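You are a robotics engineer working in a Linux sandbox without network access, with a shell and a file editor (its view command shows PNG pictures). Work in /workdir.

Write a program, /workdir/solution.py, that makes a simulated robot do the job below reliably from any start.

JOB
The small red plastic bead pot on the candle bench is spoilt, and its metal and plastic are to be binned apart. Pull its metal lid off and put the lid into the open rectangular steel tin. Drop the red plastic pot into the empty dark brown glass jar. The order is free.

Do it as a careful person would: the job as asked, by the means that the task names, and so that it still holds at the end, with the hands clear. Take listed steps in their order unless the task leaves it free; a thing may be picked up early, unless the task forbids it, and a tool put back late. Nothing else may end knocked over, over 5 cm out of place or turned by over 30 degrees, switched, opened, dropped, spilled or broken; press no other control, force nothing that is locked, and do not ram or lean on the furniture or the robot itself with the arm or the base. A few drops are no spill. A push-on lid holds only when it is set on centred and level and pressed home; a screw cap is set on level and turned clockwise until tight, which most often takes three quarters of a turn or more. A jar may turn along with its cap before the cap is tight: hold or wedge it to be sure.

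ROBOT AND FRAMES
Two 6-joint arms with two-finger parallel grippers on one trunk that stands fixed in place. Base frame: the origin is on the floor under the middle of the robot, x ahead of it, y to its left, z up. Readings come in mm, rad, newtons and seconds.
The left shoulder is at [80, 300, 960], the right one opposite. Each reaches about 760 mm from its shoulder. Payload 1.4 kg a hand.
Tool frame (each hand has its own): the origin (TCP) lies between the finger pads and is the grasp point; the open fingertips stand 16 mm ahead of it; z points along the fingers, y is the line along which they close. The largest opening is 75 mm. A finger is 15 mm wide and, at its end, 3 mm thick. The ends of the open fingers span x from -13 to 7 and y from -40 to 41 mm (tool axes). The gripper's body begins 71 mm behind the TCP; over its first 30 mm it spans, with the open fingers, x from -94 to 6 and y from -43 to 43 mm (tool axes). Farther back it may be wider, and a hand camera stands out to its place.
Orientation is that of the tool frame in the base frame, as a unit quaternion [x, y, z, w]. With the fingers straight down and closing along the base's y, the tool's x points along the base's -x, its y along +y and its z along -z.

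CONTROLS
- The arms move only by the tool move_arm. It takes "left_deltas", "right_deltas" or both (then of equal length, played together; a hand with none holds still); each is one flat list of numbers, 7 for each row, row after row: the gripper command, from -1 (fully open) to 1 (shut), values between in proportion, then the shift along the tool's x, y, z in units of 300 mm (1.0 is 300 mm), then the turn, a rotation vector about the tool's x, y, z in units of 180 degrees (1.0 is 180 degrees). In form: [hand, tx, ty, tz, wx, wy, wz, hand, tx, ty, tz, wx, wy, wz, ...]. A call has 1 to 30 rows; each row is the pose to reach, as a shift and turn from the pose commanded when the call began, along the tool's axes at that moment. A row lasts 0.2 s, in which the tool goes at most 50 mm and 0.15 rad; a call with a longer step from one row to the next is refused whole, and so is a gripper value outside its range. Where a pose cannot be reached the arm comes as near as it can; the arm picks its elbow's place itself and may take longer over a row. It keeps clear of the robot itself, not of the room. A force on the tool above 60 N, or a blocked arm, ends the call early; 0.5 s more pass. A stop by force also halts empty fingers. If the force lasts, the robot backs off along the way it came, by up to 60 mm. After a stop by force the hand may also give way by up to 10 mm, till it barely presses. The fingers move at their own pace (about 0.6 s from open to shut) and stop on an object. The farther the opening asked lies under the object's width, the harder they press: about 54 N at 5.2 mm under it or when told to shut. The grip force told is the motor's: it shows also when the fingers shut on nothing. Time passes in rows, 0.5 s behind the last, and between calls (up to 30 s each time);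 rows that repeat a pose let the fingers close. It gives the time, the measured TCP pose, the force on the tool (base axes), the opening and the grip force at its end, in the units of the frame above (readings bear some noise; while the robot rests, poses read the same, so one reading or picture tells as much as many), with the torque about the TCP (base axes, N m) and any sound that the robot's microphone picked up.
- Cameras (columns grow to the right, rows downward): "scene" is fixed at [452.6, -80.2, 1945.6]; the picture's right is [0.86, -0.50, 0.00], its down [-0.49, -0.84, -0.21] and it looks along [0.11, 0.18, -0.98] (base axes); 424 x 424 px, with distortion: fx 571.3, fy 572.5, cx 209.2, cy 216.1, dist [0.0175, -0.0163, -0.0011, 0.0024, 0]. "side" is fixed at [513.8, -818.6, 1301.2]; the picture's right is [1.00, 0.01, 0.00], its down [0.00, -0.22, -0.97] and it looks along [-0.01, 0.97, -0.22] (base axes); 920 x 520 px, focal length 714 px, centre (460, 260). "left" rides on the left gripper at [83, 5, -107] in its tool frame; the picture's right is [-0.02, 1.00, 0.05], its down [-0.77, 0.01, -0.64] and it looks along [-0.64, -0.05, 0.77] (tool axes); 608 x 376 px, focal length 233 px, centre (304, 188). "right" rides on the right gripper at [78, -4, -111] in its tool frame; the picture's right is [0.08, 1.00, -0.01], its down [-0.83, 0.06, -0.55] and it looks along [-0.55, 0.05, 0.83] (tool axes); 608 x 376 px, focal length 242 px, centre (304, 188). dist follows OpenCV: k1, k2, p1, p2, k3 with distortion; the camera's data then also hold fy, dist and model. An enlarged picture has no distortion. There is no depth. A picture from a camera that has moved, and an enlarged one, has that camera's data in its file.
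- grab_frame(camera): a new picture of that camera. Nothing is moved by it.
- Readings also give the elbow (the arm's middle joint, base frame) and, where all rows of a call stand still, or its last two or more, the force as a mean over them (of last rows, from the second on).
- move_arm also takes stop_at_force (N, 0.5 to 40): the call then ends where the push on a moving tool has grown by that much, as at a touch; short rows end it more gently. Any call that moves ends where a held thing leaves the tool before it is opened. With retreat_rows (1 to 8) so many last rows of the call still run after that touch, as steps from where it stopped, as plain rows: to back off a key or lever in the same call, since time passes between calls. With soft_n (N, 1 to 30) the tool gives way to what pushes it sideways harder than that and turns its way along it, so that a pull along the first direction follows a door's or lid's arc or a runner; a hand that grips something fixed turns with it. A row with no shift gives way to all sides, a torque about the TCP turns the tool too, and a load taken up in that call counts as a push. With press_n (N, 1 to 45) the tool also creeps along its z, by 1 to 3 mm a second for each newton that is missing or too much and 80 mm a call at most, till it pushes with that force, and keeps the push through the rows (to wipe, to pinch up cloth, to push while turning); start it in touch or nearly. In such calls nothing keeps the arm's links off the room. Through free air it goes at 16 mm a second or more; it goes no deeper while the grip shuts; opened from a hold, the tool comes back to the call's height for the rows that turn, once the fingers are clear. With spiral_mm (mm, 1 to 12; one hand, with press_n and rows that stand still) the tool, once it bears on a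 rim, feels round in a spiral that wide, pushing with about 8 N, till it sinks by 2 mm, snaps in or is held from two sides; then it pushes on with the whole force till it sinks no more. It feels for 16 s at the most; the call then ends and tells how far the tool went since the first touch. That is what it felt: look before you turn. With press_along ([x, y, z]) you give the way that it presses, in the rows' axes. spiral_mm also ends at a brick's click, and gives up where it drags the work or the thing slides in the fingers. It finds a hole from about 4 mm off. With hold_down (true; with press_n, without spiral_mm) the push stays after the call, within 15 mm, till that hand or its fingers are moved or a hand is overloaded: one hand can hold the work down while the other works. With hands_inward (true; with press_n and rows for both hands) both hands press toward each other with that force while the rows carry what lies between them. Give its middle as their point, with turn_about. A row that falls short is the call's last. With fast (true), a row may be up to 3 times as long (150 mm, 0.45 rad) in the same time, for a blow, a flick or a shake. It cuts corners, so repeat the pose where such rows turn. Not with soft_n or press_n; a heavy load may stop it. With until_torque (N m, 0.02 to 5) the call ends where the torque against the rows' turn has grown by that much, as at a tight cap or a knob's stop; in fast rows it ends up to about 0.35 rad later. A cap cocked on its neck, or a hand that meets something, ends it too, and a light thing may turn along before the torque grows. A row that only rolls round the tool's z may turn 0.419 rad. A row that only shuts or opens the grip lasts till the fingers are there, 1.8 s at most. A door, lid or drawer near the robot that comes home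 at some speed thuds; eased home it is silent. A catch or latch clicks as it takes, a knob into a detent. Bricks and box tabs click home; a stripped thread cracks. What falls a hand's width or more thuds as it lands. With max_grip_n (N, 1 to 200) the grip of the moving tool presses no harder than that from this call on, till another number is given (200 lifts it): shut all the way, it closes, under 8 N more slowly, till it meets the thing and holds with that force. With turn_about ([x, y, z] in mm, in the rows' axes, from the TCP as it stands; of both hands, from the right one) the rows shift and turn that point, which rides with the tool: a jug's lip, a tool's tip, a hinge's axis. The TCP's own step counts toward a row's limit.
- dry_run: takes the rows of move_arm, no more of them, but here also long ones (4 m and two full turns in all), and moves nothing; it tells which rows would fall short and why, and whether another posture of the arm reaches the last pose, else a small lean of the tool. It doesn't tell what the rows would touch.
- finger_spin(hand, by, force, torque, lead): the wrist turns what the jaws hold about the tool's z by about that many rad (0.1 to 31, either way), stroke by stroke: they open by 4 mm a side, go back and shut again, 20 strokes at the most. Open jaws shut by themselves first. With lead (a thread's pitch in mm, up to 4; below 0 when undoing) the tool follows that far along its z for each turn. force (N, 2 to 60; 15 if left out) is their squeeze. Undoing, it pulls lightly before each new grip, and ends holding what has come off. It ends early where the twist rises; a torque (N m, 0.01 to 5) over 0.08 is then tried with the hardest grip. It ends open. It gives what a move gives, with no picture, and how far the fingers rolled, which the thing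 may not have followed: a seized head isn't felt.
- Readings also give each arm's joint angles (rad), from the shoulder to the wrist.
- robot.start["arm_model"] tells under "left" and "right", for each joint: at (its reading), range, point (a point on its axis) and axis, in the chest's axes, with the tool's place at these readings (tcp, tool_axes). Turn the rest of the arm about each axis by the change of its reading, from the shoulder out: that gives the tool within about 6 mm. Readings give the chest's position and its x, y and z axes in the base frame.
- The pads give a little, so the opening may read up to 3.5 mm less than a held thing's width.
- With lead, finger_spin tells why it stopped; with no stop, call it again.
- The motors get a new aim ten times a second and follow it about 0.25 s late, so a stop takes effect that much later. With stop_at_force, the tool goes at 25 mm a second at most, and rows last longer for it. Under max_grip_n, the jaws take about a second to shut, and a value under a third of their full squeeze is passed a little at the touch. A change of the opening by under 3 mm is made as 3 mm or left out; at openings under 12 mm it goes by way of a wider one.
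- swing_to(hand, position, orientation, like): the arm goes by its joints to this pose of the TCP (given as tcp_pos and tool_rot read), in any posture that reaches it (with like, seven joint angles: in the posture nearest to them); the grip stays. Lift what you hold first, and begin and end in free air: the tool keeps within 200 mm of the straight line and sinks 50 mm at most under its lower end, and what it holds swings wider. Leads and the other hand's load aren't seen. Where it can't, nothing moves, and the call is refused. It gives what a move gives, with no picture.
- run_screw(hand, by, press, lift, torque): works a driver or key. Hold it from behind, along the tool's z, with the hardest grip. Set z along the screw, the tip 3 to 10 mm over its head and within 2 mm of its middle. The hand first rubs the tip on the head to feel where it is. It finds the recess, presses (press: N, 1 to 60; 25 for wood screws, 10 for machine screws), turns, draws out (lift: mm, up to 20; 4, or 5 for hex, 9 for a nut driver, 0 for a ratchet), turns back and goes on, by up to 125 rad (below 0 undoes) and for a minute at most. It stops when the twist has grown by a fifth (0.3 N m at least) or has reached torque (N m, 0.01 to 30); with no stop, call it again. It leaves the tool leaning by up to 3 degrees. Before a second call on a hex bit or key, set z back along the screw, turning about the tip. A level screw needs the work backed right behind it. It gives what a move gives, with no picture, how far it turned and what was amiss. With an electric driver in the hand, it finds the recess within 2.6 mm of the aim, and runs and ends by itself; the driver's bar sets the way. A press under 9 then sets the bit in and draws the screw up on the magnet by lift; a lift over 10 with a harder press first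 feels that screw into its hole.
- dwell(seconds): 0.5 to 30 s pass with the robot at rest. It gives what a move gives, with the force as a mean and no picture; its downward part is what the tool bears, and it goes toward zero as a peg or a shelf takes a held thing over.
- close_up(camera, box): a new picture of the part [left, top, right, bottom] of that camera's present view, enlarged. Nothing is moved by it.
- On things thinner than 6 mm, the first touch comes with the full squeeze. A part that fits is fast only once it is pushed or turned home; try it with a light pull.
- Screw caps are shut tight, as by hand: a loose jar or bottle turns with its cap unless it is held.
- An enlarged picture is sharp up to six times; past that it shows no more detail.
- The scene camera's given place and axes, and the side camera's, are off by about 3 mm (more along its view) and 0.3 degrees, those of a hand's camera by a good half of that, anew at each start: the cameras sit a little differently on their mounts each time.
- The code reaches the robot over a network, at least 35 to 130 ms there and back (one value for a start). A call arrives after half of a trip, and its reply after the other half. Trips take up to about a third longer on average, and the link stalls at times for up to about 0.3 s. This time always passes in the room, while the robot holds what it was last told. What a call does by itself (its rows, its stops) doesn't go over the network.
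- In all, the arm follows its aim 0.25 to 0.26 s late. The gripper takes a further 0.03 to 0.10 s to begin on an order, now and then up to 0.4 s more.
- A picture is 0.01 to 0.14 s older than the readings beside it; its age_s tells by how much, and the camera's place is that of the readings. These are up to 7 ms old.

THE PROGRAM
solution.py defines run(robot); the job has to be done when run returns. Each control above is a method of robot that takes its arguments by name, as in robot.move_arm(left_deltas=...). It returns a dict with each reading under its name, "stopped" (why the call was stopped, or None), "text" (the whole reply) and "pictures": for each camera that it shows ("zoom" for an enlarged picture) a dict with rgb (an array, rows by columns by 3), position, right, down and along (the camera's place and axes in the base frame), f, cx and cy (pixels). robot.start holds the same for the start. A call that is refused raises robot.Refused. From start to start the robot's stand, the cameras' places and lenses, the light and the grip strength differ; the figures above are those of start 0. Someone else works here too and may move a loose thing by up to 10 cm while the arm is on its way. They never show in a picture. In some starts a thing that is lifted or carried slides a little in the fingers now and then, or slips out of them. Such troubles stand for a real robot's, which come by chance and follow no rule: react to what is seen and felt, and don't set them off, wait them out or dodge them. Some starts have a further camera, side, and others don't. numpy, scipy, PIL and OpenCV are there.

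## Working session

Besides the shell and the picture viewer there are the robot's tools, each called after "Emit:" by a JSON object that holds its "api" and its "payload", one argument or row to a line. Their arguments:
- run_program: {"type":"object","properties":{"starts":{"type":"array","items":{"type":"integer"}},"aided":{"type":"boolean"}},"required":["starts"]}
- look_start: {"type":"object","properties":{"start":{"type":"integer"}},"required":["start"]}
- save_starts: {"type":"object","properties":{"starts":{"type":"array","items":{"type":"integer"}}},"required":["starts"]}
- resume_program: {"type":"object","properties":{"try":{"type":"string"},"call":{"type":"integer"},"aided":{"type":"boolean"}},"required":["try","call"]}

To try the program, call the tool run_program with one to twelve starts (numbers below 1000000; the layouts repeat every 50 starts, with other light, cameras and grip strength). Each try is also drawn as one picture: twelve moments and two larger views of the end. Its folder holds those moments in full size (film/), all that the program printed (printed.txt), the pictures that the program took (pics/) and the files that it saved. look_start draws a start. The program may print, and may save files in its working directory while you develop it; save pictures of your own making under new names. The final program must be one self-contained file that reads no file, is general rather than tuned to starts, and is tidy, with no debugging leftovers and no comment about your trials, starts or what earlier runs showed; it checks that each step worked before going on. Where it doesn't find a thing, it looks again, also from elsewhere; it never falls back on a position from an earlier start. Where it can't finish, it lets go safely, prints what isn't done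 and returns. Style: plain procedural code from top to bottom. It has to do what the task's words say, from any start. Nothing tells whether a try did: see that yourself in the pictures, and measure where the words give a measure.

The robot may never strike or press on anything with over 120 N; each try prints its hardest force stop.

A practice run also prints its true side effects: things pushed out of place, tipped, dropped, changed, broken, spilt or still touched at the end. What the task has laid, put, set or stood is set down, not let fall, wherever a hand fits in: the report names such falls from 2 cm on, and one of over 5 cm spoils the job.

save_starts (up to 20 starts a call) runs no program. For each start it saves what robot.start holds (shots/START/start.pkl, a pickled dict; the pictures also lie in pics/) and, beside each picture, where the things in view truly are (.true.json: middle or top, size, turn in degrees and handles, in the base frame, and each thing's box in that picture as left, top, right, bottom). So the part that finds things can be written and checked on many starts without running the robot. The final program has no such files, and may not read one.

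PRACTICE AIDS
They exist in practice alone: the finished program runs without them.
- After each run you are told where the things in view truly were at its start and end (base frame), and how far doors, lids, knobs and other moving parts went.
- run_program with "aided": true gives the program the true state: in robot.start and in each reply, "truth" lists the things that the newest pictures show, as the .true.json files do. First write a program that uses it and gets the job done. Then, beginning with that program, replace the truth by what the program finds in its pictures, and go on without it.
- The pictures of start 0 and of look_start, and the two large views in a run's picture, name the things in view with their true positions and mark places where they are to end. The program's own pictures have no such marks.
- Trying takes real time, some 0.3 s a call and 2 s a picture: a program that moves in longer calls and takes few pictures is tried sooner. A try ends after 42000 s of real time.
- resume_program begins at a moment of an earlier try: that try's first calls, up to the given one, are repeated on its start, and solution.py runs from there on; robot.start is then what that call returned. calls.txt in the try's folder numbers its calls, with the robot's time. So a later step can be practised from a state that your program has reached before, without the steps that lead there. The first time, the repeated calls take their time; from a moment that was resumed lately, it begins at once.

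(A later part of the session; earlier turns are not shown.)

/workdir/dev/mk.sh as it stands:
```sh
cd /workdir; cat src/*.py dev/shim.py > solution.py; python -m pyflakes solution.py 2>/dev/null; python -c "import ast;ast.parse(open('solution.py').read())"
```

View /workdir/runs/023_start10612/film.png

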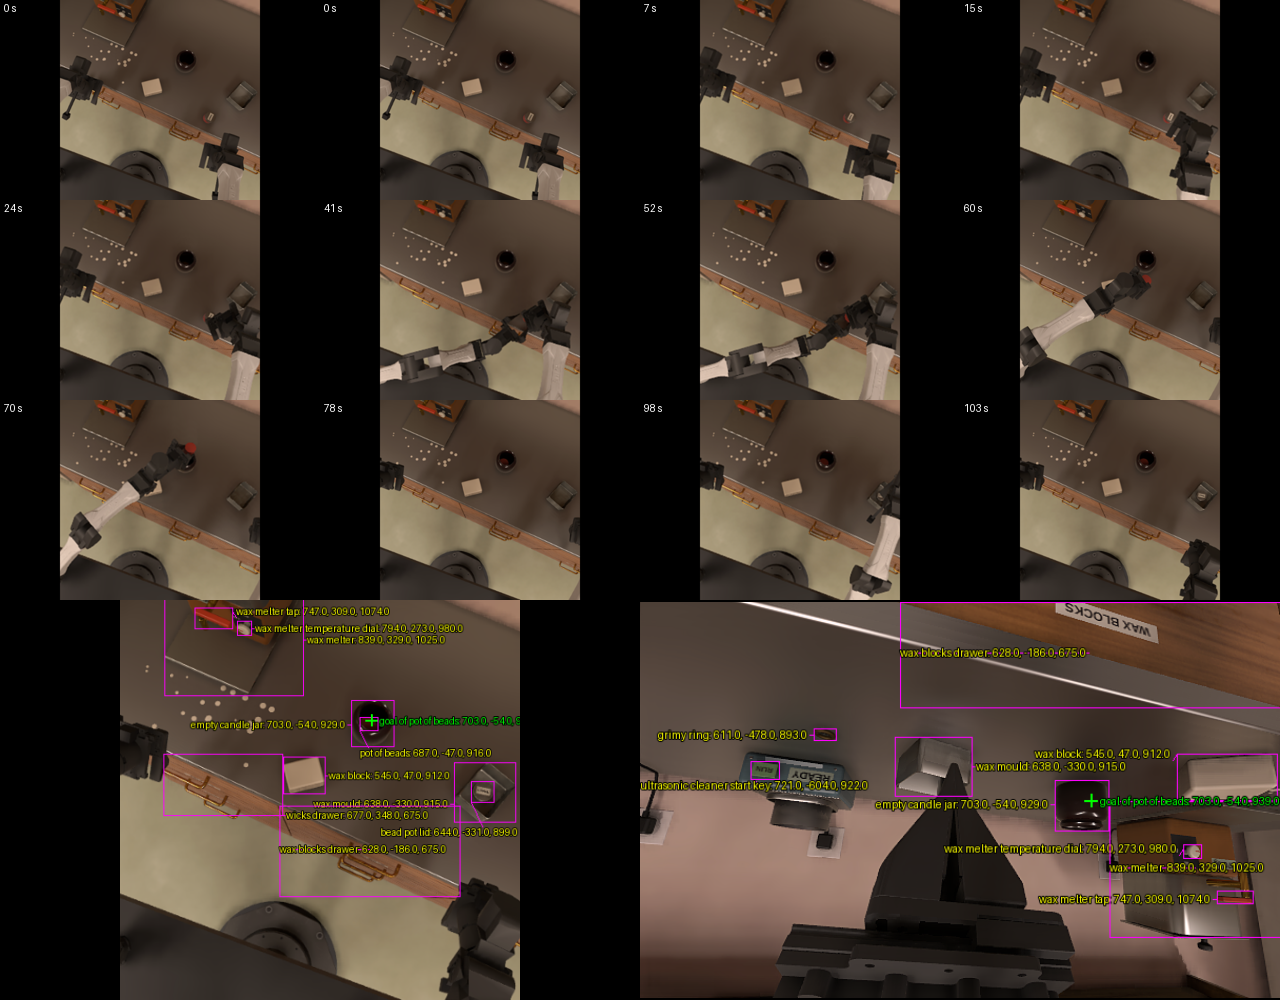

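Emit:
{"api": "run_program", "payload": {
  "starts": [20124,20226,20328,20429,20530,20631,20732,20833,20934,21036,21137,21238]
}}

```text
start 20124: the program ran to its end; ended at 97 s after 97 calls; force stops 0; side effects: none; picture: runs/024_start20124/film.png
truly, at the start (base frame, mm): pot of beads middle [517.0, -37.0, 917.0], turned -9.0 degrees; empty candle jar middle [695.0, 125.0, 935.0], turned -9.0 degrees; grimy ring middle [594.0, -346.0, 899.0], turned -43.0 degrees; bead pot lid middle [517.0, -37.0, 942.0], turned -9.0 degrees; wax mould middle [665.0, -153.0, 922.0], turned -2.0 degrees; wax block middle [605.0, 221.0, 918.0], turned -66.0 degrees; ultrasonic cleaner start key middle [790.0, -404.0, 929.0], slid to -0.0 (shut 0.0, open 2.0); scent oils drawer middle [668.0, -540.0, 681.0], slid to 0.0 (shut 0.0, open 400.0); wicks drawer middle [601.0, 531.0, 681.0], slid to 0.0 (shut 0.0, open 400.0); wax blocks drawer middle [634.0, -5.0, 681.0], slid to 0.0 (shut 0.0, open 400.0)
truly, at the end (base frame, mm): pot of beads middle [678.0, 141.0, 923.0], turned 127.0 degrees; empty candle jar middle [686.0, 131.0, 935.0], turned -9.0 degrees; grimy ring middle [594.0, -346.0, 899.0], turned -43.0 degrees; wax block middle [605.0, 221.0, 918.0], turned -66.0 degrees; bead pot lid middle [655.0, -156.0, 906.0], turned -73.0 degrees; wax mould middle [663.0, -158.0, 922.0], turned 0.0 degrees; wax melter tap middle [677.0, 502.0, 1080.0], turned to 0.0 degrees (shut 0.0, open 90.0); wax melter temperature dial middle [729.0, 474.0, 987.0], turned to 0.0 degrees (shut 0.0, open 180.0); ultrasonic cleaner start key middle [790.0, -404.0, 929.0], slid to -0.0 (shut 0.0, open 2.0); tarnished bangle middle [616.0, -695.0, 902.0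], turned 4.0 degrees; wicks drawer middle [601.0, 531.0, 681.0], slid to 0.0 (shut 0.0, open 400.0)
truly, parts that move: ultrasonic cleaner start key slides from 0 (shut) to 2 (open) mm: -0 at the start, -0 to -0 on the way, -0 at the end; scent oils drawer slides from 0 (shut) to 400 (open) mm: 0 at the start, 0 to 0 on the way, 0 at the end; wicks drawer slides from 0 (shut) to 400 (open) mm: 0 at the start, 0 to 0 on the way, 0 at the end; wax blocks drawer slides from 0 (shut) to 400 (open) mm: 0 at the start, 0 to 0 on the way, 0 at the end; wax melter tap turns from 0 (shut) to 90 (open) degrees: 0 at the start, 0 to 0 on the way, 0 at the end; wax melter temperature dial turns from 0 (shut) to 180 (open) degrees: 0 at the start, 0 to 0 on the way, 0 at the end
Done: the lid is in the tin and the pot is in the jar.

start 20226: the program ran to its end; ended at 103 s after 105 calls; force stops 0; side effects: none; picture: runs/024_start20226/film.png
truly, at the start (base frame, mm): pot of beads middle [541.0, -185.0, 919.0], turned 9.0 degrees; empty candle jar middle [733.0, -5.0, 938.0], turned 6.0 degrees; bead pot lid middle [541.0, -185.0, 944.0], turned 9.0 degrees; wax block middle [543.0, 102.0, 923.0], turned -91.0 degrees; grimy ring middle [624.0, -431.0, 902.0], turned 0.0 degrees; wax mould middle [685.0, -299.0, 924.0], turned -1.0 degrees; wicks drawer middle [678.0, 392.0, 684.0], slid to 0.0 (shut 0.0, open 400.0); wax blocks drawer middle [660.0, -144.0, 684.0], slid to 0.0 (shut 0.0, open 400.0); wax melter tap middle [750.0, 357.0, 1083.0], turned to 0.0 degrees (shut 0.0, open 90.0); wax melter temperature dial middle [799.0, 323.0, 989.0], turned to 0.0 degrees (shut 0.0, open 180.0)
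truly, at the end (base frame, mm): pot of beads middle [740.0, -7.0, 927.0], turned 60.0 degrees; empty candle jar middle [728.0, -3.0, 938.0], turned 8.0 degrees; grimy ring middle [624.0, -431.0, 902.0], turned 0.0 degrees; wax block middle [543.0, 102.0, 923.0], turned -91.0 degrees; bead pot lid middle [674.0, -300.0, 908.0], turned -45.0 degrees; wax mould middle [685.0, -301.0, 924.0], turned 0.0 degrees; wax melter tap middle [750.0, 357.0, 1083.0], turned to 0.0 degrees (shut 0.0, open 90.0); wax melter temperature dial middle [799.0, 323.0, 989.0], turned to 0.0 degrees (shut 0.0, open 180.0); wicks drawer middle [678.0, 392.0, 684.0], slid to 0.0 (shut 0.0, open 400.0); ultrasonic cleaner start key middle [777.0, -556.0, 931.0], slid to -0.0 (shut 0.0, open 2.0); wax melter middle [841.0, 382.0, 1034.0], turned -92.0 degrees; wax blocks drawer middle [660.0, -144.0, 684.0], slid to 0.0 (shut 0.0, open 400.0)
truly, parts that move: wicks drawer slides from 0 (shut) to 400 (open) mm: 0 at the start, 0 to 0 on the way, 0 at the end; wax blocks drawer slides from 0 (shut) to 400 (open) mm: 0 at the start, 0 to 0 on the way, 0 at the end; wax melter tap turns from 0 (shut) to 90 (open) degrees: 0 at the start, 0 to 0 on the way, 0 at the end; wax melter temperature dial turns from 0 (shut) to 180 (open) degrees: 0 at the start, 0 to 0 on the way, 0 at the end; ultrasonic cleaner start key slides from 0 (shut) to 2 (open) mm: -0 at the start, -0 to -0 on the way, -0 at the end; wax melter lid turns from 0 (shut) to 100 (open) degrees: -0 at the start, -0 to -0 on the way, -0 at the end
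Done: the lid is in the tin and the pot is in the jar.

start 20328: the program ran to its end; ended at 100 s after 99 calls; force stops 0; side effects: none; picture: runs/024_start20328/film.png
truly, at the start (base frame, mm): pot of beads middle [538.0, -37.0, 918.0], turned 3.0 degrees; empty candle jar middle [690.0, 164.0, 936.0], turned -1.0 degrees; wax block middle [569.0, 289.0, 921.0], turned -133.0 degrees; grimy ring middle [651.0, -245.0, 900.0], turned 42.0 degrees; bead pot lid middle [538.0, -37.0, 943.0], turned 3.0 degrees; wax mould middle [671.0, -139.0, 923.0], turned 23.0 degrees; wicks drawer middle [603.0, 549.0, 682.0], slid to 0.0 (shut 0.0, open 400.0); scent oils drawer middle [688.0, -520.0, 682.0], slid to 0.0 (shut 0.0, open 400.0); ultrasonic cleaner start key middle [808.0, -382.0, 930.0], slid to -0.0 (shut 0.0, open 2.0); wax blocks drawer middle [646.0, 15.0, 682.0], slid to 0.0 (shut 0.0, open 400.0); tarnished bangle middle [639.0, -676.0, 903.0], turned 5.0 degrees
truly, at the end (base frame, mm): pot of beads middle [685.0, 175.0, 925.0], turned -55.0 degrees; empty candle jar middle [688.0, 167.0, 936.0], turned -7.0 degrees; wax block middle [569.0, 289.0, 921.0], turned -133.0 degrees; grimy ring middle [651.0, -245.0, 900.0], turned 42.0 degrees; bead pot lid middle [660.0, -146.0, 907.0], turned -37.0 degrees; wax mould middle [673.0, -141.0, 923.0], turned 25.0 degrees; ultrasonic cleaner start key middle [808.0, -382.0, 930.0], slid to -0.0 (shut 0.0, open 2.0); tarnished bangle middle [639.0, -676.0, 903.0], turned 5.0 degrees
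truly, parts that move: wicks drawer slides from 0 (shut) to 400 (open) mm: 0 at the start, 0 to 0 on the way, 0 at the end; scent oils drawer slides from 0 (shut) to 400 (open) mm: 0 at the start, 0 to 0 on the way, 0 at the end; ultrasonic cleaner start key slides from 0 (shut) to 2 (open) mm: -0 at the start, -0 to -0 on the way, -0 at the end; wax blocks drawer slides from 0 (shut) to 400 (open) mm: 0 at the start, 0 to 0 on the way, 0 at the end; wax melter temperature dial turns from 0 (shut) to 180 (open) degrees: 0 at the start, 0 to 0 on the way, 0 at the end; wax melter tap turns from 0 (shut) to 90 (open) degrees: 0 at the start, 0 to 0 on the way, 0 at the end; wax melter lid turns from 0 (shut) to 100 (open) degrees: -0 at the start, -0 to -0 on the way, -0 at the end
Done: the lid is in the tin and the pot is in the jar.

start 20429: the program ran to its end; ended at 93 s after 103 calls; force stops 0; side effects: none; picture: runs/024_start20429/film.png
truly, at the start (base frame, mm): pot of beads middle [533.0, -116.0, 918.0], turned -4.0 degrees; empty candle jar middle [692.0, 71.0, 937.0], turned 10.0 degrees; grimy ring middle [568.0, -379.0, 901.0], turned 58.0 degrees; wax block middle [579.0, 152.0, 919.0], turned -21.0 degrees; bead pot lid middle [533.0, -116.0, 943.0], turned -4.0 degrees; wax mould middle [690.0, -242.0, 923.0], turned 14.0 degrees; wicks drawer middle [623.0, 473.0, 682.0], slid to 0.0 (shut 0.0, open 400.0); wax melter tap middle [698.0, 444.0, 1082.0], turned to 0.0 degrees (shut 0.0, open 90.0); wax blocks drawer middle [653.0, -63.0, 682.0], slid to 0.0 (shut 0.0, open 400.0); ultrasonic cleaner start key middle [806.0, -463.0, 930.0], slid to -0.0 (shut 0.0, open 2.0)
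truly, at the end (base frame, mm): pot of beads middle [689.0, 78.0, 924.0], turned -36.0 degrees; empty candle jar middle [689.0, 69.0, 937.0], turned 10.0 degrees; grimy ring middle [568.0, -379.0, 901.0], turned 58.0 degrees; wax block middle [579.0, 152.0, 919.0], turned -21.0 degrees; bead pot lid middle [680.0, -245.0, 907.0], turned -50.0 degrees; wax mould middle [689.0, -244.0, 923.0], turned 14.0 degrees; wax melter tap middle [698.0, 444.0, 1082.0], turned to 0.0 degrees (shut 0.0, open 90.0); ultrasonic cleaner start key middle [806.0, -463.0, 930.0], slid to -0.0 (shut 0.0, open 2.0); wicks drawer middle [623.0, 473.0, 682.0], slid to 0.0 (shut 0.0, open 400.0)
truly, parts that move: wicks drawer slides from 0 (shut) to 400 (open) mm: 0 at the start, 0 to 0 on the way, 0 at the end; wax melter tap turns from 0 (shut) to 90 (open) degrees: 0 at the start, 0 to 0 on the way, 0 at the end; wax blocks drawer slides from 0 (shut) to 400 (open) mm: 0 at the start, 0 to 0 on the way, 0 at the end; ultrasonic cleaner start key slides from 0 (shut) to 2 (open) mm: -0 at the start, -0 to -0 on the way, -0 at the end; wax melter temperature dial turns from 0 (shut) to 180 (open) degrees: 0 at the start, 0 to 0 on the way, 0 at the end; scent oils drawer slides from 0 (shut) to 400 (open) mm: 0 at the start, 0 to 0 on the way, 0 at the end
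Done: the lid is in the tin and the pot is in the jar.

start 20530: the program ran to its end; ended at 140 s after 126 calls; force stops 0; side effects: none; picture: runs/024_start20530/film.png
truly, at the start (base frame, mm): pot of beads middle [533.0, -181.0, 917.0], turned -1.0 degrees; empty candle jar middle [712.0, -27.0, 936.0], turned 8.0 degrees; bead pot lid middle [533.0, -181.0, 942.0], turned -1.0 degrees; grimy ring middle [628.0, -412.0, 900.0], turned -45.0 degrees; wax mould middle [654.0, -307.0, 922.0], turned 11.0 degrees; wax block middle [621.0, 146.0, 921.0], turned -46.0 degrees; wax blocks drawer middle [646.0, -146.0, 682.0], slid to 0.0 (shut 0.0, open 400.0); wicks drawer middle [675.0, 390.0, 682.0], slid to 0.0 (shut 0.0, open 400.0); wax melter tap middle [747.0, 353.0, 1081.0], turned to 0.0 degrees (shut 0.0, open 90.0); wax melter temperature dial middle [795.0, 319.0, 987.0], turned to 0.0 degrees (shut 0.0, open 180.0); ultrasonic cleaner start key middle [754.0, -560.0, 929.0], slid to -0.0 (shut 0.0, open 2.0)
truly, at the end (base frame, mm): pot of beads middle [697.0, -45.0, 923.0], turned -121.0 degrees; empty candle jar middle [705.0, -34.0, 936.0], turned 19.0 degrees; wax mould middle [648.0, -308.0, 922.0], turned 11.0 degrees; grimy ring middle [628.0, -412.0, 900.0], turned -45.0 degrees; bead pot lid middle [654.0, -307.0, 906.0], turned -39.0 degrees; wax block middle [621.0, 146.0, 921.0], turned -46.0 degrees; wax melter tap middle [747.0, 353.0, 1081.0], turned to 0.0 degrees (shut 0.0, open 90.0); wax melter temperature dial middle [795.0, 319.0, 987.0], turned to 0.0 degrees (shut 0.0, open 180.0); wicks drawer middle [675.0, 390.0, 682.0], slid to 0.0 (shut 0.0, open 400.0); ultrasonic cleaner start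 key middle [754.0, -560.0, 929.0], slid to -0.0 (shut 0.0, open 2.0); wax melter middle [839.0, 377.0, 1032.0], turned -93.0 degrees; wax blocks drawer middle [646.0, -146.0, 682.0], slid to 0.0 (shut 0.0, open 400.0)
truly, parts that move: wax blocks drawer slides from 0 (shut) to 400 (open) mm: 0 at the start, 0 to 0 on the way, 0 at the end; wicks drawer slides from 0 (shut) to 400 (open) mm: 0 at the start, 0 to 0 on the way, 0 at the end; wax melter tap turns from 0 (shut) to 90 (open) degrees: 0 at the start, 0 to 0 on the way, 0 at the end; wax melter temperature dial turns from 0 (shut) to 180 (open) degrees: 0 at the start, 0 to 0 on the way, 0 at the end; ultrasonic cleaner start key slides from 0 (shut) to 2 (open) mm: -0 at the start, -0 to -0 on the way, -0 at the end; scent oils drawer slides from 0 (shut) to 400 (open) mm: 0 at the start, 0 to 0 on the way, 0 at the end
Done: the lid is in the tin and the pot is in the jar.

start 20631: the program ran to its end; ended at 95 s after 97 calls; force stops 0; side effects: none; picture: runs/024_start20631/film.png
truly, at the start (base frame, mm): pot of beads middle [534.0, -146.0, 912.0], turned 15.0 degrees; empty candle jar middle [725.0, 34.0, 931.0], turned -2.0 degrees; bead pot lid middle [534.0, -146.0, 937.0], turned 15.0 degrees; wax block middle [626.0, 156.0, 914.0], turned -135.0 degrees; grimy ring middle [653.0, -442.0, 895.0], turned -58.0 degrees; wax mould middle [691.0, -254.0, 917.0], turned -10.0 degrees; wicks drawer middle [650.0, 435.0, 676.0], slid to 0.0 (shut 0.0, open 400.0); wax blocks drawer middle [655.0, -102.0, 676.0], slid to 0.0 (shut 0.0, open 400.0); wax melter tap middle [724.0, 403.0, 1076.0], turned to 0.0 degrees (shut 0.0, open 90.0); ultrasonic cleaner start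 key middle [790.0, -508.0, 924.0], slid to -0.0 (shut 0.0, open 2.0)
truly, at the end (base frame, mm): pot of beads middle [728.0, 15.0, 918.0], turned -176.0 degrees; empty candle jar middle [720.0, 26.0, 931.0], turned 3.0 degrees; wax block middle [626.0, 156.0, 914.0], turned -135.0 degrees; grimy ring middle [653.0, -442.0, 895.0], turned -58.0 degrees; bead pot lid middle [680.0, -252.0, 901.0], turned -53.0 degrees; wax mould middle [691.0, -255.0, 917.0], turned -9.0 degrees; wax melter tap middle [724.0, 403.0, 1076.0], turned to 0.0 degrees (shut 0.0, open 90.0); wax melter temperature dial middle [774.0, 371.0, 982.0], turned to 0.0 degrees (shut 0.0, open 180.0); ultrasonic cleaner start key middle [790.0, -508.0, 924.0], slid to -0.0 (shut 0.0, open 2.0); wicks drawer middle [650.0, 435.0, 676.0], slid to 0.0 (shut 0.0, open 400.0); wax melter middle [814.0, 432.0, 1027.0], turned -89.0 degrees
truly, parts that move: wicks drawer slides from 0 (shut) to 400 (open) mm: 0 at the start, 0 to 0 on the way, 0 at the end; wax blocks drawer slides from 0 (shut) to 400 (open) mm: 0 at the start, 0 to 0 on the way, 0 at the end; wax melter tap turns from 0 (shut) to 90 (open) degrees: 0 at the start, 0 to 0 on the way, 0 at the end; ultrasonic cleaner start key slides from 0 (shut) to 2 (open) mm: -0 at the start, -0 to -0 on the way, -0 at the end; wax melter temperature dial turns from 0 (shut) to 180 (open) degrees: 0 at the start, 0 to 0 on the way, 0 at the end; wax melter lid turns from 0 (shut) to 100 (open) degrees: -0 at the start, -0 to -0 on the way, -0 at the end
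Done: the lid is in the tin and the pot is in the jar.

start 20732: the program ran to its end; ended at 243 s after 235 calls; force stops 0; side effects: none; picture: runs/024_start20732/film.png
truly, at the start (base frame, mm): pot of beads middle [543.0, -79.0, 928.0], turned -1.0 degrees; empty candle jar middle [714.0, 89.0, 947.0], turned -18.0 degrees; wax block middle [546.0, 220.0, 930.0], turned -64.0 degrees; grimy ring middle [591.0, -381.0, 911.0], turned 3.0 degrees; bead pot lid middle [543.0, -79.0, 954.0], turned -1.0 degrees; wax mould middle [698.0, -204.0, 933.0], turned 9.0 degrees; wicks drawer middle [656.0, 482.0, 693.0], slid to 0.0 (shut 0.0, open 400.0); wax blocks drawer middle [662.0, -54.0, 693.0], slid to 0.0 (shut 0.0, open 400.0); wax melter temperature dial middle [781.0, 419.0, 998.0], turned to 0.0 degrees (shut 0.0, open 180.0); wax melter tap middle [730.0, 450.0, 1092.0], turned to 0.0 degrees (shut 0.0, open 90.0); ultrasonic cleaner start key middle [796.0, -461.0, 940.0], slid to -0.0 (shut 0.0, open 2.0); scent oils drawer middle [667.0, -591.0, 693.0], slid to 0.0 (shut 0.0, open 400.0)
truly, at the end (base frame, mm): pot of beads middle [539.0, -77.0, 928.0], turned -2.0 degrees; empty candle jar middle [714.0, 89.0, 947.0], turned -18.0 degrees; wax block middle [546.0, 220.0, 930.0], turned -64.0 degrees; grimy ring middle [591.0, -381.0, 911.0], turned 3.0 degrees; bead pot lid middle [539.0, -77.0, 954.0], turned -2.0 degrees; wax mould middle [698.0, -204.0, 933.0], turned 9.0 degrees; wax melter tap middle [730.0, 450.0, 1092.0], turned to 0.0 degrees (shut 0.0, open 90.0); wax melter temperature dial middle [781.0, 419.0, 998.0], turned to 0.0 degrees (shut 0.0, open 180.0); ultrasonic cleaner start key middle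 [796.0, -461.0, 940.0], slid to -0.0 (shut 0.0, open 2.0); wicks drawer middle [656.0, 482.0, 693.0], slid to 0.0 (shut 0.0, open 400.0)
truly, parts that move: wicks drawer slides from 0 (shut) to 400 (open) mm: 0 at the start, 0 to 0 on the way, 0 at the end; wax blocks drawer slides from 0 (shut) to 400 (open) mm: 0 at the start, 0 to 0 on the way, 0 at the end; wax melter temperature dial turns from 0 (shut) to 180 (open) degrees: 0 at the start, 0 to 0 on the way, 0 at the end; wax melter tap turns from 0 (shut) to 90 (open) degrees: 0 at the start, 0 to 0 on the way, 0 at the end; ultrasonic cleaner start key slides from 0 (shut) to 2 (open) mm: -0 at the start, -0 to -0 on the way, -0 at the end; scent oils drawer slides from 0 (shut) to 400 (open) mm: 0 at the start, 0 to 0 on the way, 0 at the end
Not done: the lid is not off the pot, and neither is binned.

start 20833: the program ran to its end; ended at 99 s after 93 calls; force stops 0; side effects: none; picture: runs/024_start20833/film.png
truly, at the start (base frame, mm): pot of beads middle [525.0, -167.0, 914.0], turned -24.0 degrees; empty candle jar middle [720.0, -34.0, 933.0], turned -7.0 degrees; bead pot lid middle [525.0, -167.0, 939.0], turned -24.0 degrees; grimy ring middle [607.0, -423.0, 897.0], turned -9.0 degrees; wax mould middle [646.0, -315.0, 919.0], turned -14.0 degrees; wax block middle [654.0, 125.0, 916.0], turned -31.0 degrees; wax blocks drawer middle [654.0, -149.0, 679.0], slid to 0.0 (shut 0.0, open 400.0); wicks drawer middle [700.0, 386.0, 679.0], slid to 0.0 (shut 0.0, open 400.0); wax melter tap middle [771.0, 347.0, 1078.0], turned to 0.0 degrees (shut 0.0, open 90.0); wax melter temperature dial middle [818.0, 311.0, 984.0], turned to 0.0 degrees (shut 0.0, open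 180.0); ultrasonic cleaner start key middle [748.0, -567.0, 926.0], slid to -0.0 (shut 0.0, open 2.0)
truly, at the end (base frame, mm): pot of beads middle [711.0, -17.0, 920.0], turned -26.0 degrees; empty candle jar middle [716.0, -32.0, 933.0], turned -6.0 degrees; grimy ring middle [607.0, -423.0, 897.0], turned -9.0 degrees; wax mould middle [645.0, -316.0, 919.0], turned -14.0 degrees; bead pot lid middle [644.0, -315.0, 903.0], turned -89.0 degrees; wax block middle [654.0, 125.0, 916.0], turned -31.0 degrees; wax melter tap middle [771.0, 347.0, 1078.0], turned to 0.0 degrees (shut 0.0, open 90.0); wax melter temperature dial middle [818.0, 311.0, 984.0], turned to 0.0 degrees (shut 0.0, open 180.0); wicks drawer middle [700.0, 386.0, 679.0], slid to 0.0 (shut 0.0, open 400.0); ultrasonic cleaner start key middle [748.0, -567.0, 926.0], slid to -0.0 (shut 0.0, open 2.0); wax melter middle [863.0, 367.0, 1029.0], turned -95.0 degrees
truly, parts that move: wax blocks drawer slides from 0 (shut) to 400 (open) mm: 0 at the start, 0 to 0 on the way, 0 at the end; wicks drawer slides from 0 (shut) to 400 (open) mm: 0 at the start, 0 to 0 on the way, 0 at the end; wax melter tap turns from 0 (shut) to 90 (open) degrees: 0 at the start, 0 to 0 on the way, 0 at the end; wax melter temperature dial turns from 0 (shut) to 180 (open) degrees: 0 at the start, 0 to 0 on the way, 0 at the end; ultrasonic cleaner start key slides from 0 (shut) to 2 (open) mm: -0 at the start, -0 to -0 on the way, -0 at the end
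Done: the lid is in the tin and the pot is in the jar.

start 20934: the program ran to its end; ended at 104 s after 109 calls; force stops 0; side effects: none; picture: runs/024_start20934/film.png
truly, at the start (base frame, mm): pot of beads middle [531.0, -150.0, 917.0], turned -3.0 degrees; empty candle jar middle [733.0, -16.0, 936.0], turned 5.0 degrees; bead pot lid middle [531.0, -150.0, 943.0], turned -3.0 degrees; grimy ring middle [596.0, -389.0, 900.0], turned -59.0 degrees; wax mould middle [653.0, -295.0, 922.0], turned -6.0 degrees; wax block middle [667.0, 150.0, 920.0], turned -125.0 degrees; wax blocks drawer middle [662.0, -131.0, 682.0], slid to 0.0 (shut 0.0, open 400.0); wicks drawer middle [712.0, 403.0, 682.0], slid to 0.0 (shut 0.0, open 400.0); ultrasonic cleaner start key middle [755.0, -550.0, 929.0], slid to -0.0 (shut 0.0, open 2.0); wax melter tap middle [782.0, 364.0, 1081.0], turned to 0.0 degrees (shut 0.0, open 90.0)
truly, at the end (base frame, mm): pot of beads middle [738.0, -17.0, 925.0], turned -24.0 degrees; empty candle jar middle [732.0, -16.0, 936.0], turned 5.0 degrees; grimy ring middle [596.0, -389.0, 900.0], turned -59.0 degrees; wax mould middle [652.0, -297.0, 922.0], turned -5.0 degrees; bead pot lid middle [655.0, -297.0, 906.0], turned -59.0 degrees; wax block middle [667.0, 150.0, 920.0], turned -125.0 degrees; wax melter tap middle [782.0, 364.0, 1081.0], turned to 0.0 degrees (shut 0.0, open 90.0); wax melter temperature dial middle [829.0, 327.0, 987.0], turned to 0.0 degrees (shut 0.0, open 180.0); wicks drawer middle [712.0, 403.0, 682.0], slid to 0.0 (shut 0.0, open 400.0); ultrasonic cleaner start key middle [755.0, -550.0, 929.0], slid to -0.0 (shut 0.0, open 2.0)
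truly, parts that move: wax blocks drawer slides from 0 (shut) to 400 (open) mm: 0 at the start, 0 to 0 on the way, 0 at the end; wicks drawer slides from 0 (shut) to 400 (open) mm: 0 at the start, 0 to 0 on the way, 0 at the end; ultrasonic cleaner start key slides from 0 (shut) to 2 (open) mm: -0 at the start, -0 to -0 on the way, -0 at the end; wax melter tap turns from 0 (shut) to 90 (open) degrees: 0 at the start, 0 to 0 on the way, 0 at the end; wax melter temperature dial turns from 0 (shut) to 180 (open) degrees: 0 at the start, 0 to 0 on the way, 0 at the end; wax melter lid turns from 0 (shut) to 100 (open) degrees: -0 at the start, -0 to -0 on the way, -0 at the end
Done: the lid is in the tin and the pot is in the jar.

start 21036: the program ran to its end; ended at 113 s after 108 calls; force stops 0; side effects: none; picture: runs/024_start21036/film.png
truly, at the start (base frame, mm): pot of beads middle [504.0, -65.0, 927.0], turned 2.0 degrees; empty candle jar middle [689.0, 110.0, 946.0], turned -7.0 degrees; wax block middle [501.0, 263.0, 931.0], turned -54.0 degrees; grimy ring middle [649.0, -336.0, 910.0], turned 26.0 degrees; bead pot lid middle [504.0, -65.0, 953.0], turned 2.0 degrees; wax mould middle [648.0, -195.0, 932.0], turned 14.0 degrees; ultrasonic cleaner start key middle [780.0, -422.0, 939.0], slid to -0.0 (shut 0.0, open 2.0); wicks drawer middle [600.0, 515.0, 692.0], slid to 0.0 (shut 0.0, open 400.0); scent oils drawer middle [656.0, -557.0, 692.0], slid to 0.0 (shut 0.0, open 400.0); wax blocks drawer middle [628.0, -21.0, 692.0], slid to 0.0 (shut 0.0, open 400.0)
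truly, at the end (base frame, mm): pot of beads middle [700.0, 113.0, 933.0], turned -2.0 degrees; empty candle jar middle [691.0, 109.0, 946.0], turned -7.0 degrees; wax block middle [501.0, 263.0, 931.0], turned -54.0 degrees; grimy ring middle [649.0, -336.0, 910.0], turned 26.0 degrees; wax mould middle [641.0, -193.0, 932.0], turned 12.0 degrees; bead pot lid middle [657.0, -177.0, 916.0], turned -35.0 degrees; wax melter tap middle [676.0, 485.0, 1091.0], turned to 0.0 degrees (shut 0.0, open 90.0); wax melter temperature dial middle [728.0, 456.0, 997.0], turned to 0.0 degrees (shut 0.0, open 180.0); ultrasonic cleaner start key middle [780.0, -422.0, 939.0], slid to -0.0 (shut 0.0, open 2.0); wicks drawer middle [600.0, 515.0, 692.0], slid to 0.0 (shut 0.0, open 400.0); tarnished bangle middle [603.0, -712.0, 912.0], turned 3.0 degrees
truly, parts that move: ultrasonic cleaner start key slides from 0 (shut) to 2 (open) mm: -0 at the start, -0 to -0 on the way, -0 at the end; wicks drawer slides from 0 (shut) to 400 (open) mm: 0 at the start, 0 to 0 on the way, 0 at the end; scent oils drawer slides from 0 (shut) to 400 (open) mm: 0 at the start, 0 to 0 on the way, 0 at the end; wax blocks drawer slides from 0 (shut) to 400 (open) mm: 0 at the start, 0 to 0 on the way, 0 at the end; wax melter tap turns from 0 (shut) to 90 (open) degrees: 0 at the start, 0 to 0 on the way, 0 at the end; wax melter temperature dial turns from 0 (shut) to 180 (open) degrees: 0 at the start, 0 to 0 on the way, 0 at the end
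Done: the lid is in the tin and the pot is in the jar.

start 21137: the program ran to its end; ended at 92 s after 94 calls; force stops 0; side effects: none; picture: runs/024_start21137/film.png
truly, at the start (base frame, mm): pot of beads middle [544.0, -77.0, 919.0], turned 18.0 degrees; empty candle jar middle [716.0, 123.0, 938.0], turned 6.0 degrees; wax block middle [649.0, 250.0, 923.0], turned -72.0 degrees; bead pot lid middle [544.0, -77.0, 945.0], turned 18.0 degrees; grimy ring middle [689.0, -373.0, 902.0], turned -15.0 degrees; wax mould middle [711.0, -202.0, 924.0], turned -11.0 degrees; wicks drawer middle [642.0, 513.0, 684.0], slid to 0.0 (shut 0.0, open 400.0); wax melter tap middle [717.0, 483.0, 1083.0], turned to 0.0 degrees (shut 0.0, open 90.0); ultrasonic cleaner start key middle [811.0, -426.0, 931.0], slid to -0.0 (shut 0.0, open 2.0); scent oils drawer middle [686.0, -559.0, 684.0], slid to 0.0 (shut 0.0, open 400.0); wax blocks drawer middle [664.0, -23.0, 684.0], slid to 0.0 (shut 0.0, open 400.0)
truly, at the end (base frame, mm): pot of beads middle [713.0, 121.0, 927.0], turned 80.0 degrees; empty candle jar middle [715.0, 123.0, 938.0], turned 6.0 degrees; wax block middle [649.0, 250.0, 923.0], turned -72.0 degrees; grimy ring middle [689.0, -373.0, 902.0], turned -15.0 degrees; bead pot lid middle [699.0, -203.0, 908.0], turned -54.0 degrees; wax mould middle [710.0, -204.0, 924.0], turned -10.0 degrees; wax melter tap middle [717.0, 483.0, 1083.0], turned to 0.0 degrees (shut 0.0, open 90.0); ultrasonic cleaner start key middle [811.0, -426.0, 931.0], slid to -0.0 (shut 0.0, open 2.0); wicks drawer middle [642.0, 513.0, 684.0], slid to 0.0 (shut 0.0, open 400.0); tarnished bangle middle [631.0, -714.0, 904.0], turned 2.0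 degrees
truly, parts that move: wicks drawer slides from 0 (shut) to 400 (open) mm: 0 at the start, 0 to 0 on the way, 0 at the end; wax melter tap turns from 0 (shut) to 90 (open) degrees: 0 at the start, 0 to 0 on the way, 0 at the end; ultrasonic cleaner start key slides from 0 (shut) to 2 (open) mm: -0 at the start, -0 to -0 on the way, -0 at the end; scent oils drawer slides from 0 (shut) to 400 (open) mm: 0 at the start, 0 to 0 on the way, 0 at the end; wax blocks drawer slides from 0 (shut) to 400 (open) mm: 0 at the start, 0 to 0 on the way, 0 at the end; wax melter temperature dial turns from 0 (shut) to 180 (open) degrees: 0 at the start, 0 to 0 on the way, 0 at the end; wax melter lid turns from 0 (shut) to 100 (open) degrees: -0 at the start, -0 to -0 on the way, -0 at the end
Done: the lid is in the tin and the pot is in the jar.

start 21238: the program ran to its end; ended at 110 s after 98 calls; force stops 0; side effects: none; picture: runs/024_start21238/film.png
truly, at the start (base frame, mm): pot of beads middle [536.0, -186.0, 921.0], turned 16.0 degrees; empty candle jar middle [707.0, -20.0, 940.0], turned -3.0 degrees; bead pot lid middle [536.0, -186.0, 946.0], turned 16.0 degrees; grimy ring middle [585.0, -440.0, 904.0], turned -11.0 degrees; wax mould middle [682.0, -310.0, 926.0], turned -19.0 degrees; wax block middle [661.0, 99.0, 924.0], turned -90.0 degrees; wicks drawer middle [668.0, 388.0, 686.0], slid to 0.0 (shut 0.0, open 400.0); wax blocks drawer middle [651.0, -148.0, 686.0], slid to 0.0 (shut 0.0, open 400.0); wax melter tap middle [741.0, 353.0, 1085.0], turned to 0.0 degrees (shut 0.0, open 90.0); wax melter temperature dial middle [790.0, 320.0, 991.0], turned to 0.0 degrees (shut 0.0, open 180.0)
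truly, at the end (base frame, mm): pot of beads middle [701.0, -27.0, 929.0], turned 86.0 degrees; empty candle jar middle [708.0, -20.0, 940.0], turned -3.0 degrees; grimy ring middle [585.0, -440.0, 904.0], turned -11.0 degrees; bead pot lid middle [671.0, -309.0, 910.0], turned -58.0 degrees; wax mould middle [680.0, -312.0, 926.0], turned -18.0 degrees; wax melter tap middle [741.0, 353.0, 1085.0], turned to 0.0 degrees (shut 0.0, open 90.0); wax block middle [661.0, 99.0, 924.0], turned -90.0 degrees; wax melter temperature dial middle [790.0, 320.0, 991.0], turned to 0.0 degrees (shut 0.0, open 180.0); wicks drawer middle [668.0, 388.0, 686.0], slid to 0.0 (shut 0.0, open 400.0); ultrasonic cleaner start key middle [769.0, -560.0, 933.0], slid to -0.0 (shut 0.0, open 2.0); wax melter middle [832.0, 379.0, 1036.0], turned -92.0 degrees
truly, parts that move: wicks drawer slides from 0 (shut) to 400 (open) mm: 0 at the start, 0 to 0 on the way, 0 at the end; wax blocks drawer slides from 0 (shut) to 400 (open) mm: 0 at the start, 0 to 0 on the way, 0 at the end; wax melter tap turns from 0 (shut) to 90 (open) degrees: 0 at the start, 0 to 0 on the way, 0 at the end; wax melter temperature dial turns from 0 (shut) to 180 (open) degrees: 0 at the start, 0 to 0 on the way, 0 at the end; ultrasonic cleaner start key slides from 0 (shut) to 2 (open) mm: -0 at the start, -0 to -0 on the way, -0 at the end
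Done: the lid is in the tin and the pot is in the jar.
```

```bash
cd /workdir && ls runs/024_start20732 | head; ls runs/024_start20732/pics | wc -l; sed -n 20,90p runs/024_start20732/calls.txt | cut -c1-110
```

```text
calls.txt
film
film.png
pics
printed.txt
solution.py
246
20 18.1 s close_up
21 18.9 s grab_frame
22 19.0 s close_up
23 19.1 s close_up
24 19.3 s close_up
25 19.5 s close_up
26 19.6 s close_up
27 19.8 s close_up
28 21.9 s move_arm
29 22.0 s grab_frame
30 22.1 s close_up
31 24.8 s move_arm
32 24.9 s close_up
33 25.1 s grab_frame
34 25.6 s close_up
35 28.4 s move_arm
36 28.6 s grab_frame
37 28.7 s close_up
38 30.2 s move_arm
39 31.2 s move_arm
40 32.2 s move_arm
41 32.4 s grab_frame
42 32.5 s close_up
43 34.0 s move_arm
44 35.0 s move_arm
45 36.0 s move_arm
46 37.1 s move_arm
47 37.2 s grab_frame
48 37.4 s close_up
49 39.4 s move_arm
50 44.3 s move_arm
51 44.4 s grab_frame
52 44.9 s close_up
53 46.0 s move_arm
54 48.0 s move_arm
55 51.6 s move_arm
56 52.6 s move_arm
57 53.9 s move_arm
58 55.9 s move_arm
59 59.8 s move_arm
60 59.9 s grab_frame
61 60.0 s grab_frame
62 60.1 s close_up
63 60.3 s close_up
64 60.5 s close_up
65 60.6 s close_up
66 60.8 s close_up
67 61.9 s move_arm
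68 62.0 s grab_frame
69 62.2 s close_up
70 62.3 s close_up
71 62.5 s close_up
72 62.6 s close_up
73 63.9 s move_arm
74 64.0 s grab_frame
75 64.2 s close_up
76 64.3 s close_up
77 64.5 s close_up
78 64.7 s close_up
79 64.8 s close_up
80 65.9 s move_arm
81 68.1 s move_arm
82 68.2 s grab_frame
83 70.9 s move_arm
84 71.1 s grab_frame
85 71.5 s close_up
86 73.7 s move_arm
87 73.8 s grab_frame
88 74.0 s close_up
89 75.5 s move_arm
90 76.6 s move_arm
```

```bash
cd /workdir && ls runs/024_start20732/pics | grep png | sed -n 30,50p | tr '\n' ' '; sh dev/mk.sh; tail -1 solution.py | cut -c1-60
```

```text
040_right.png 041_zoom.png 045_right.png 046_zoom.png 052_right.png 053_zoom.png 057_left.png 058_zoom.png 069_scene.png 070_scene.png 071_zoom.png 072_zoom.png 073_zoom.png 074_zoom.png 075_zoom.png 077_scene.png 078_zoom.png 079_zoom.png 080_zoom.png 081_zoom.png 083_scene.png     print(*[s for s in DEV['steps'] if s[-1]=='!' or s.start
```

```bash
cd /workdir && python - <<'E'
import cv2,numpy as np
d='runs/024_start20732/pics/'
ims=[cv2.imread(d+n) for n in ('057_left.png','058_zoom.png','069_scene.png')]
ims=[cv2.resize(i,None,fx=376/i.shape[0],fy=376/i.shape[0]) for i in ims]
cv2.imwrite('v.png',np.hstack(ims))
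E
```

```text
(no output)
```

Emit:
{"api": "run_program", "payload": {
  "starts": [20732,20530],
  "aided": true
}}

```text
start 20732: the program ran to its end; ended at 239 s after 251 calls; force stops 0; side effects: none; picture: runs/025_start20732/film.png
truly, at the start (base frame, mm): pot of beads middle [543.0, -79.0, 928.0], turned -1.0 degrees; empty candle jar middle [714.0, 89.0, 947.0], turned -18.0 degrees; wax block middle [546.0, 220.0, 930.0], turned -64.0 degrees; grimy ring middle [591.0, -381.0, 911.0], turned 3.0 degrees; bead pot lid middle [543.0, -79.0, 954.0], turned -1.0 degrees; wax mould middle [698.0, -204.0, 933.0], turned 9.0 degrees; wicks drawer middle [656.0, 482.0, 693.0], slid to 0.0 (shut 0.0, open 400.0); wax blocks drawer middle [662.0, -54.0, 693.0], slid to 0.0 (shut 0.0, open 400.0); wax melter temperature dial middle [781.0, 419.0, 998.0], turned to 0.0 degrees (shut 0.0, open 180.0); wax melter tap middle [730.0, 450.0, 1092.0], turned to 0.0 degrees (shut 0.0, open 90.0); ultrasonic cleaner start key middle [796.0, -461.0, 940.0], slid to -0.0 (shut 0.0, open 2.0); scent oils drawer middle [667.0, -591.0, 693.0], slid to 0.0 (shut 0.0, open 400.0)
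truly, at the end (base frame, mm): pot of beads middle [539.0, -78.0, 928.0], turned -2.0 degrees; empty candle jar middle [714.0, 89.0, 947.0], turned -18.0 degrees; wax block middle [546.0, 220.0, 930.0], turned -64.0 degrees; grimy ring middle [591.0, -381.0, 911.0], turned 3.0 degrees; bead pot lid middle [539.0, -78.0, 954.0], turned -2.0 degrees; wax mould middle [698.0, -204.0, 933.0], turned 9.0 degrees; wax melter tap middle [730.0, 450.0, 1092.0], turned to 0.0 degrees (shut 0.0, open 90.0); wax melter temperature dial middle [781.0, 419.0, 998.0], turned to 0.0 degrees (shut 0.0, open 180.0); ultrasonic cleaner start key middle [796.0, -461.0, 940.0], slid to -0.0 (shut 0.0, open 2.0); wicks drawer middle [656.0, 482.0, 693.0], slid to 0.0 (shut 0.0, open 400.0)
truly, parts that move: wicks drawer slides from 0 (shut) to 400 (open) mm: 0 at the start, 0 to 0 on the way, 0 at the end; wax blocks drawer slides from 0 (shut) to 400 (open) mm: 0 at the start, 0 to 0 on the way, 0 at the end; wax melter temperature dial turns from 0 (shut) to 180 (open) degrees: 0 at the start, 0 to 0 on the way, 0 at the end; wax melter tap turns from 0 (shut) to 90 (open) degrees: 0 at the start, 0 to 0 on the way, 0 at the end; ultrasonic cleaner start key slides from 0 (shut) to 2 (open) mm: -0 at the start, -0 to -0 on the way, -0 at the end; scent oils drawer slides from 0 (shut) to 400 (open) mm: 0 at the start, 0 to 0 on the way, 0 at the end
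grip_pot! grip_pot! grip_pot! grip_pot! grip_pot! grip_pot! Not done: the lid is not off the pot, and neither is binned.

start 20530: the program ran to its end; ended at 134 s after 125 calls; force stops 0; side effects: none; picture: runs/025_start20530/film.png
truly, at the start (base frame, mm): pot of beads middle [533.0, -181.0, 917.0], turned -1.0 degrees; empty candle jar middle [712.0, -27.0, 936.0], turned 8.0 degrees; bead pot lid middle [533.0, -181.0, 942.0], turned -1.0 degrees; grimy ring middle [628.0, -412.0, 900.0], turned -45.0 degrees; wax mould middle [654.0, -307.0, 922.0], turned 11.0 degrees; wax block middle [621.0, 146.0, 921.0], turned -46.0 degrees; wax blocks drawer middle [646.0, -146.0, 682.0], slid to 0.0 (shut 0.0, open 400.0); wicks drawer middle [675.0, 390.0, 682.0], slid to 0.0 (shut 0.0, open 400.0); wax melter tap middle [747.0, 353.0, 1081.0], turned to 0.0 degrees (shut 0.0, open 90.0); wax melter temperature dial middle [795.0, 319.0, 987.0], turned to 0.0 degrees (shut 0.0, open 180.0); ultrasonic cleaner start key middle [754.0, -560.0, 929.0], slid to -0.0 (shut 0.0, open 2.0)
truly, at the end (base frame, mm): pot of beads middle [712.0, -34.0, 925.0], turned 64.0 degrees; empty candle jar middle [712.0, -27.0, 936.0], turned 5.0 degrees; grimy ring middle [628.0, -412.0, 900.0], turned -45.0 degrees; wax mould middle [654.0, -306.0, 922.0], turned 11.0 degrees; bead pot lid middle [655.0, -307.0, 906.0], turned -43.0 degrees; wax block middle [621.0, 146.0, 921.0], turned -46.0 degrees; wax melter tap middle [747.0, 353.0, 1081.0], turned to 0.0 degrees (shut 0.0, open 90.0); wax melter temperature dial middle [795.0, 319.0, 987.0], turned to 0.0 degrees (shut 0.0, open 180.0); wicks drawer middle [675.0, 390.0, 682.0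], slid to 0.0 (shut 0.0, open 400.0); ultrasonic cleaner start key middle [754.0, -560.0, 929.0], slid to -0.0 (shut 0.0, open 2.0); wax melter middle [839.0, 377.0, 1032.0], turned -93.0 degrees; wax blocks drawer middle [646.0, -146.0, 682.0], slid to 0.0 (shut 0.0, open 400.0)
truly, parts that move: wax blocks drawer slides from 0 (shut) to 400 (open) mm: 0 at the start, 0 to 0 on the way, 0 at the end; wicks drawer slides from 0 (shut) to 400 (open) mm: 0 at the start, 0 to 0 on the way, 0 at the end; wax melter tap turns from 0 (shut) to 90 (open) degrees: 0 at the start, 0 to 0 on the way, 0 at the end; wax melter temperature dial turns from 0 (shut) to 180 (open) degrees: 0 at the start, 0 to 0 on the way, 0 at the end; ultrasonic cleaner start key slides from 0 (shut) to 2 (open) mm: -0 at the start, -0 to -0 on the way, -0 at the end
stopped in row 8 (left hand): the held t! face_jar! pot_in_jar! pot_in_jar! pick_up Done: the lid is in the tin and the pot is in the jar.
```

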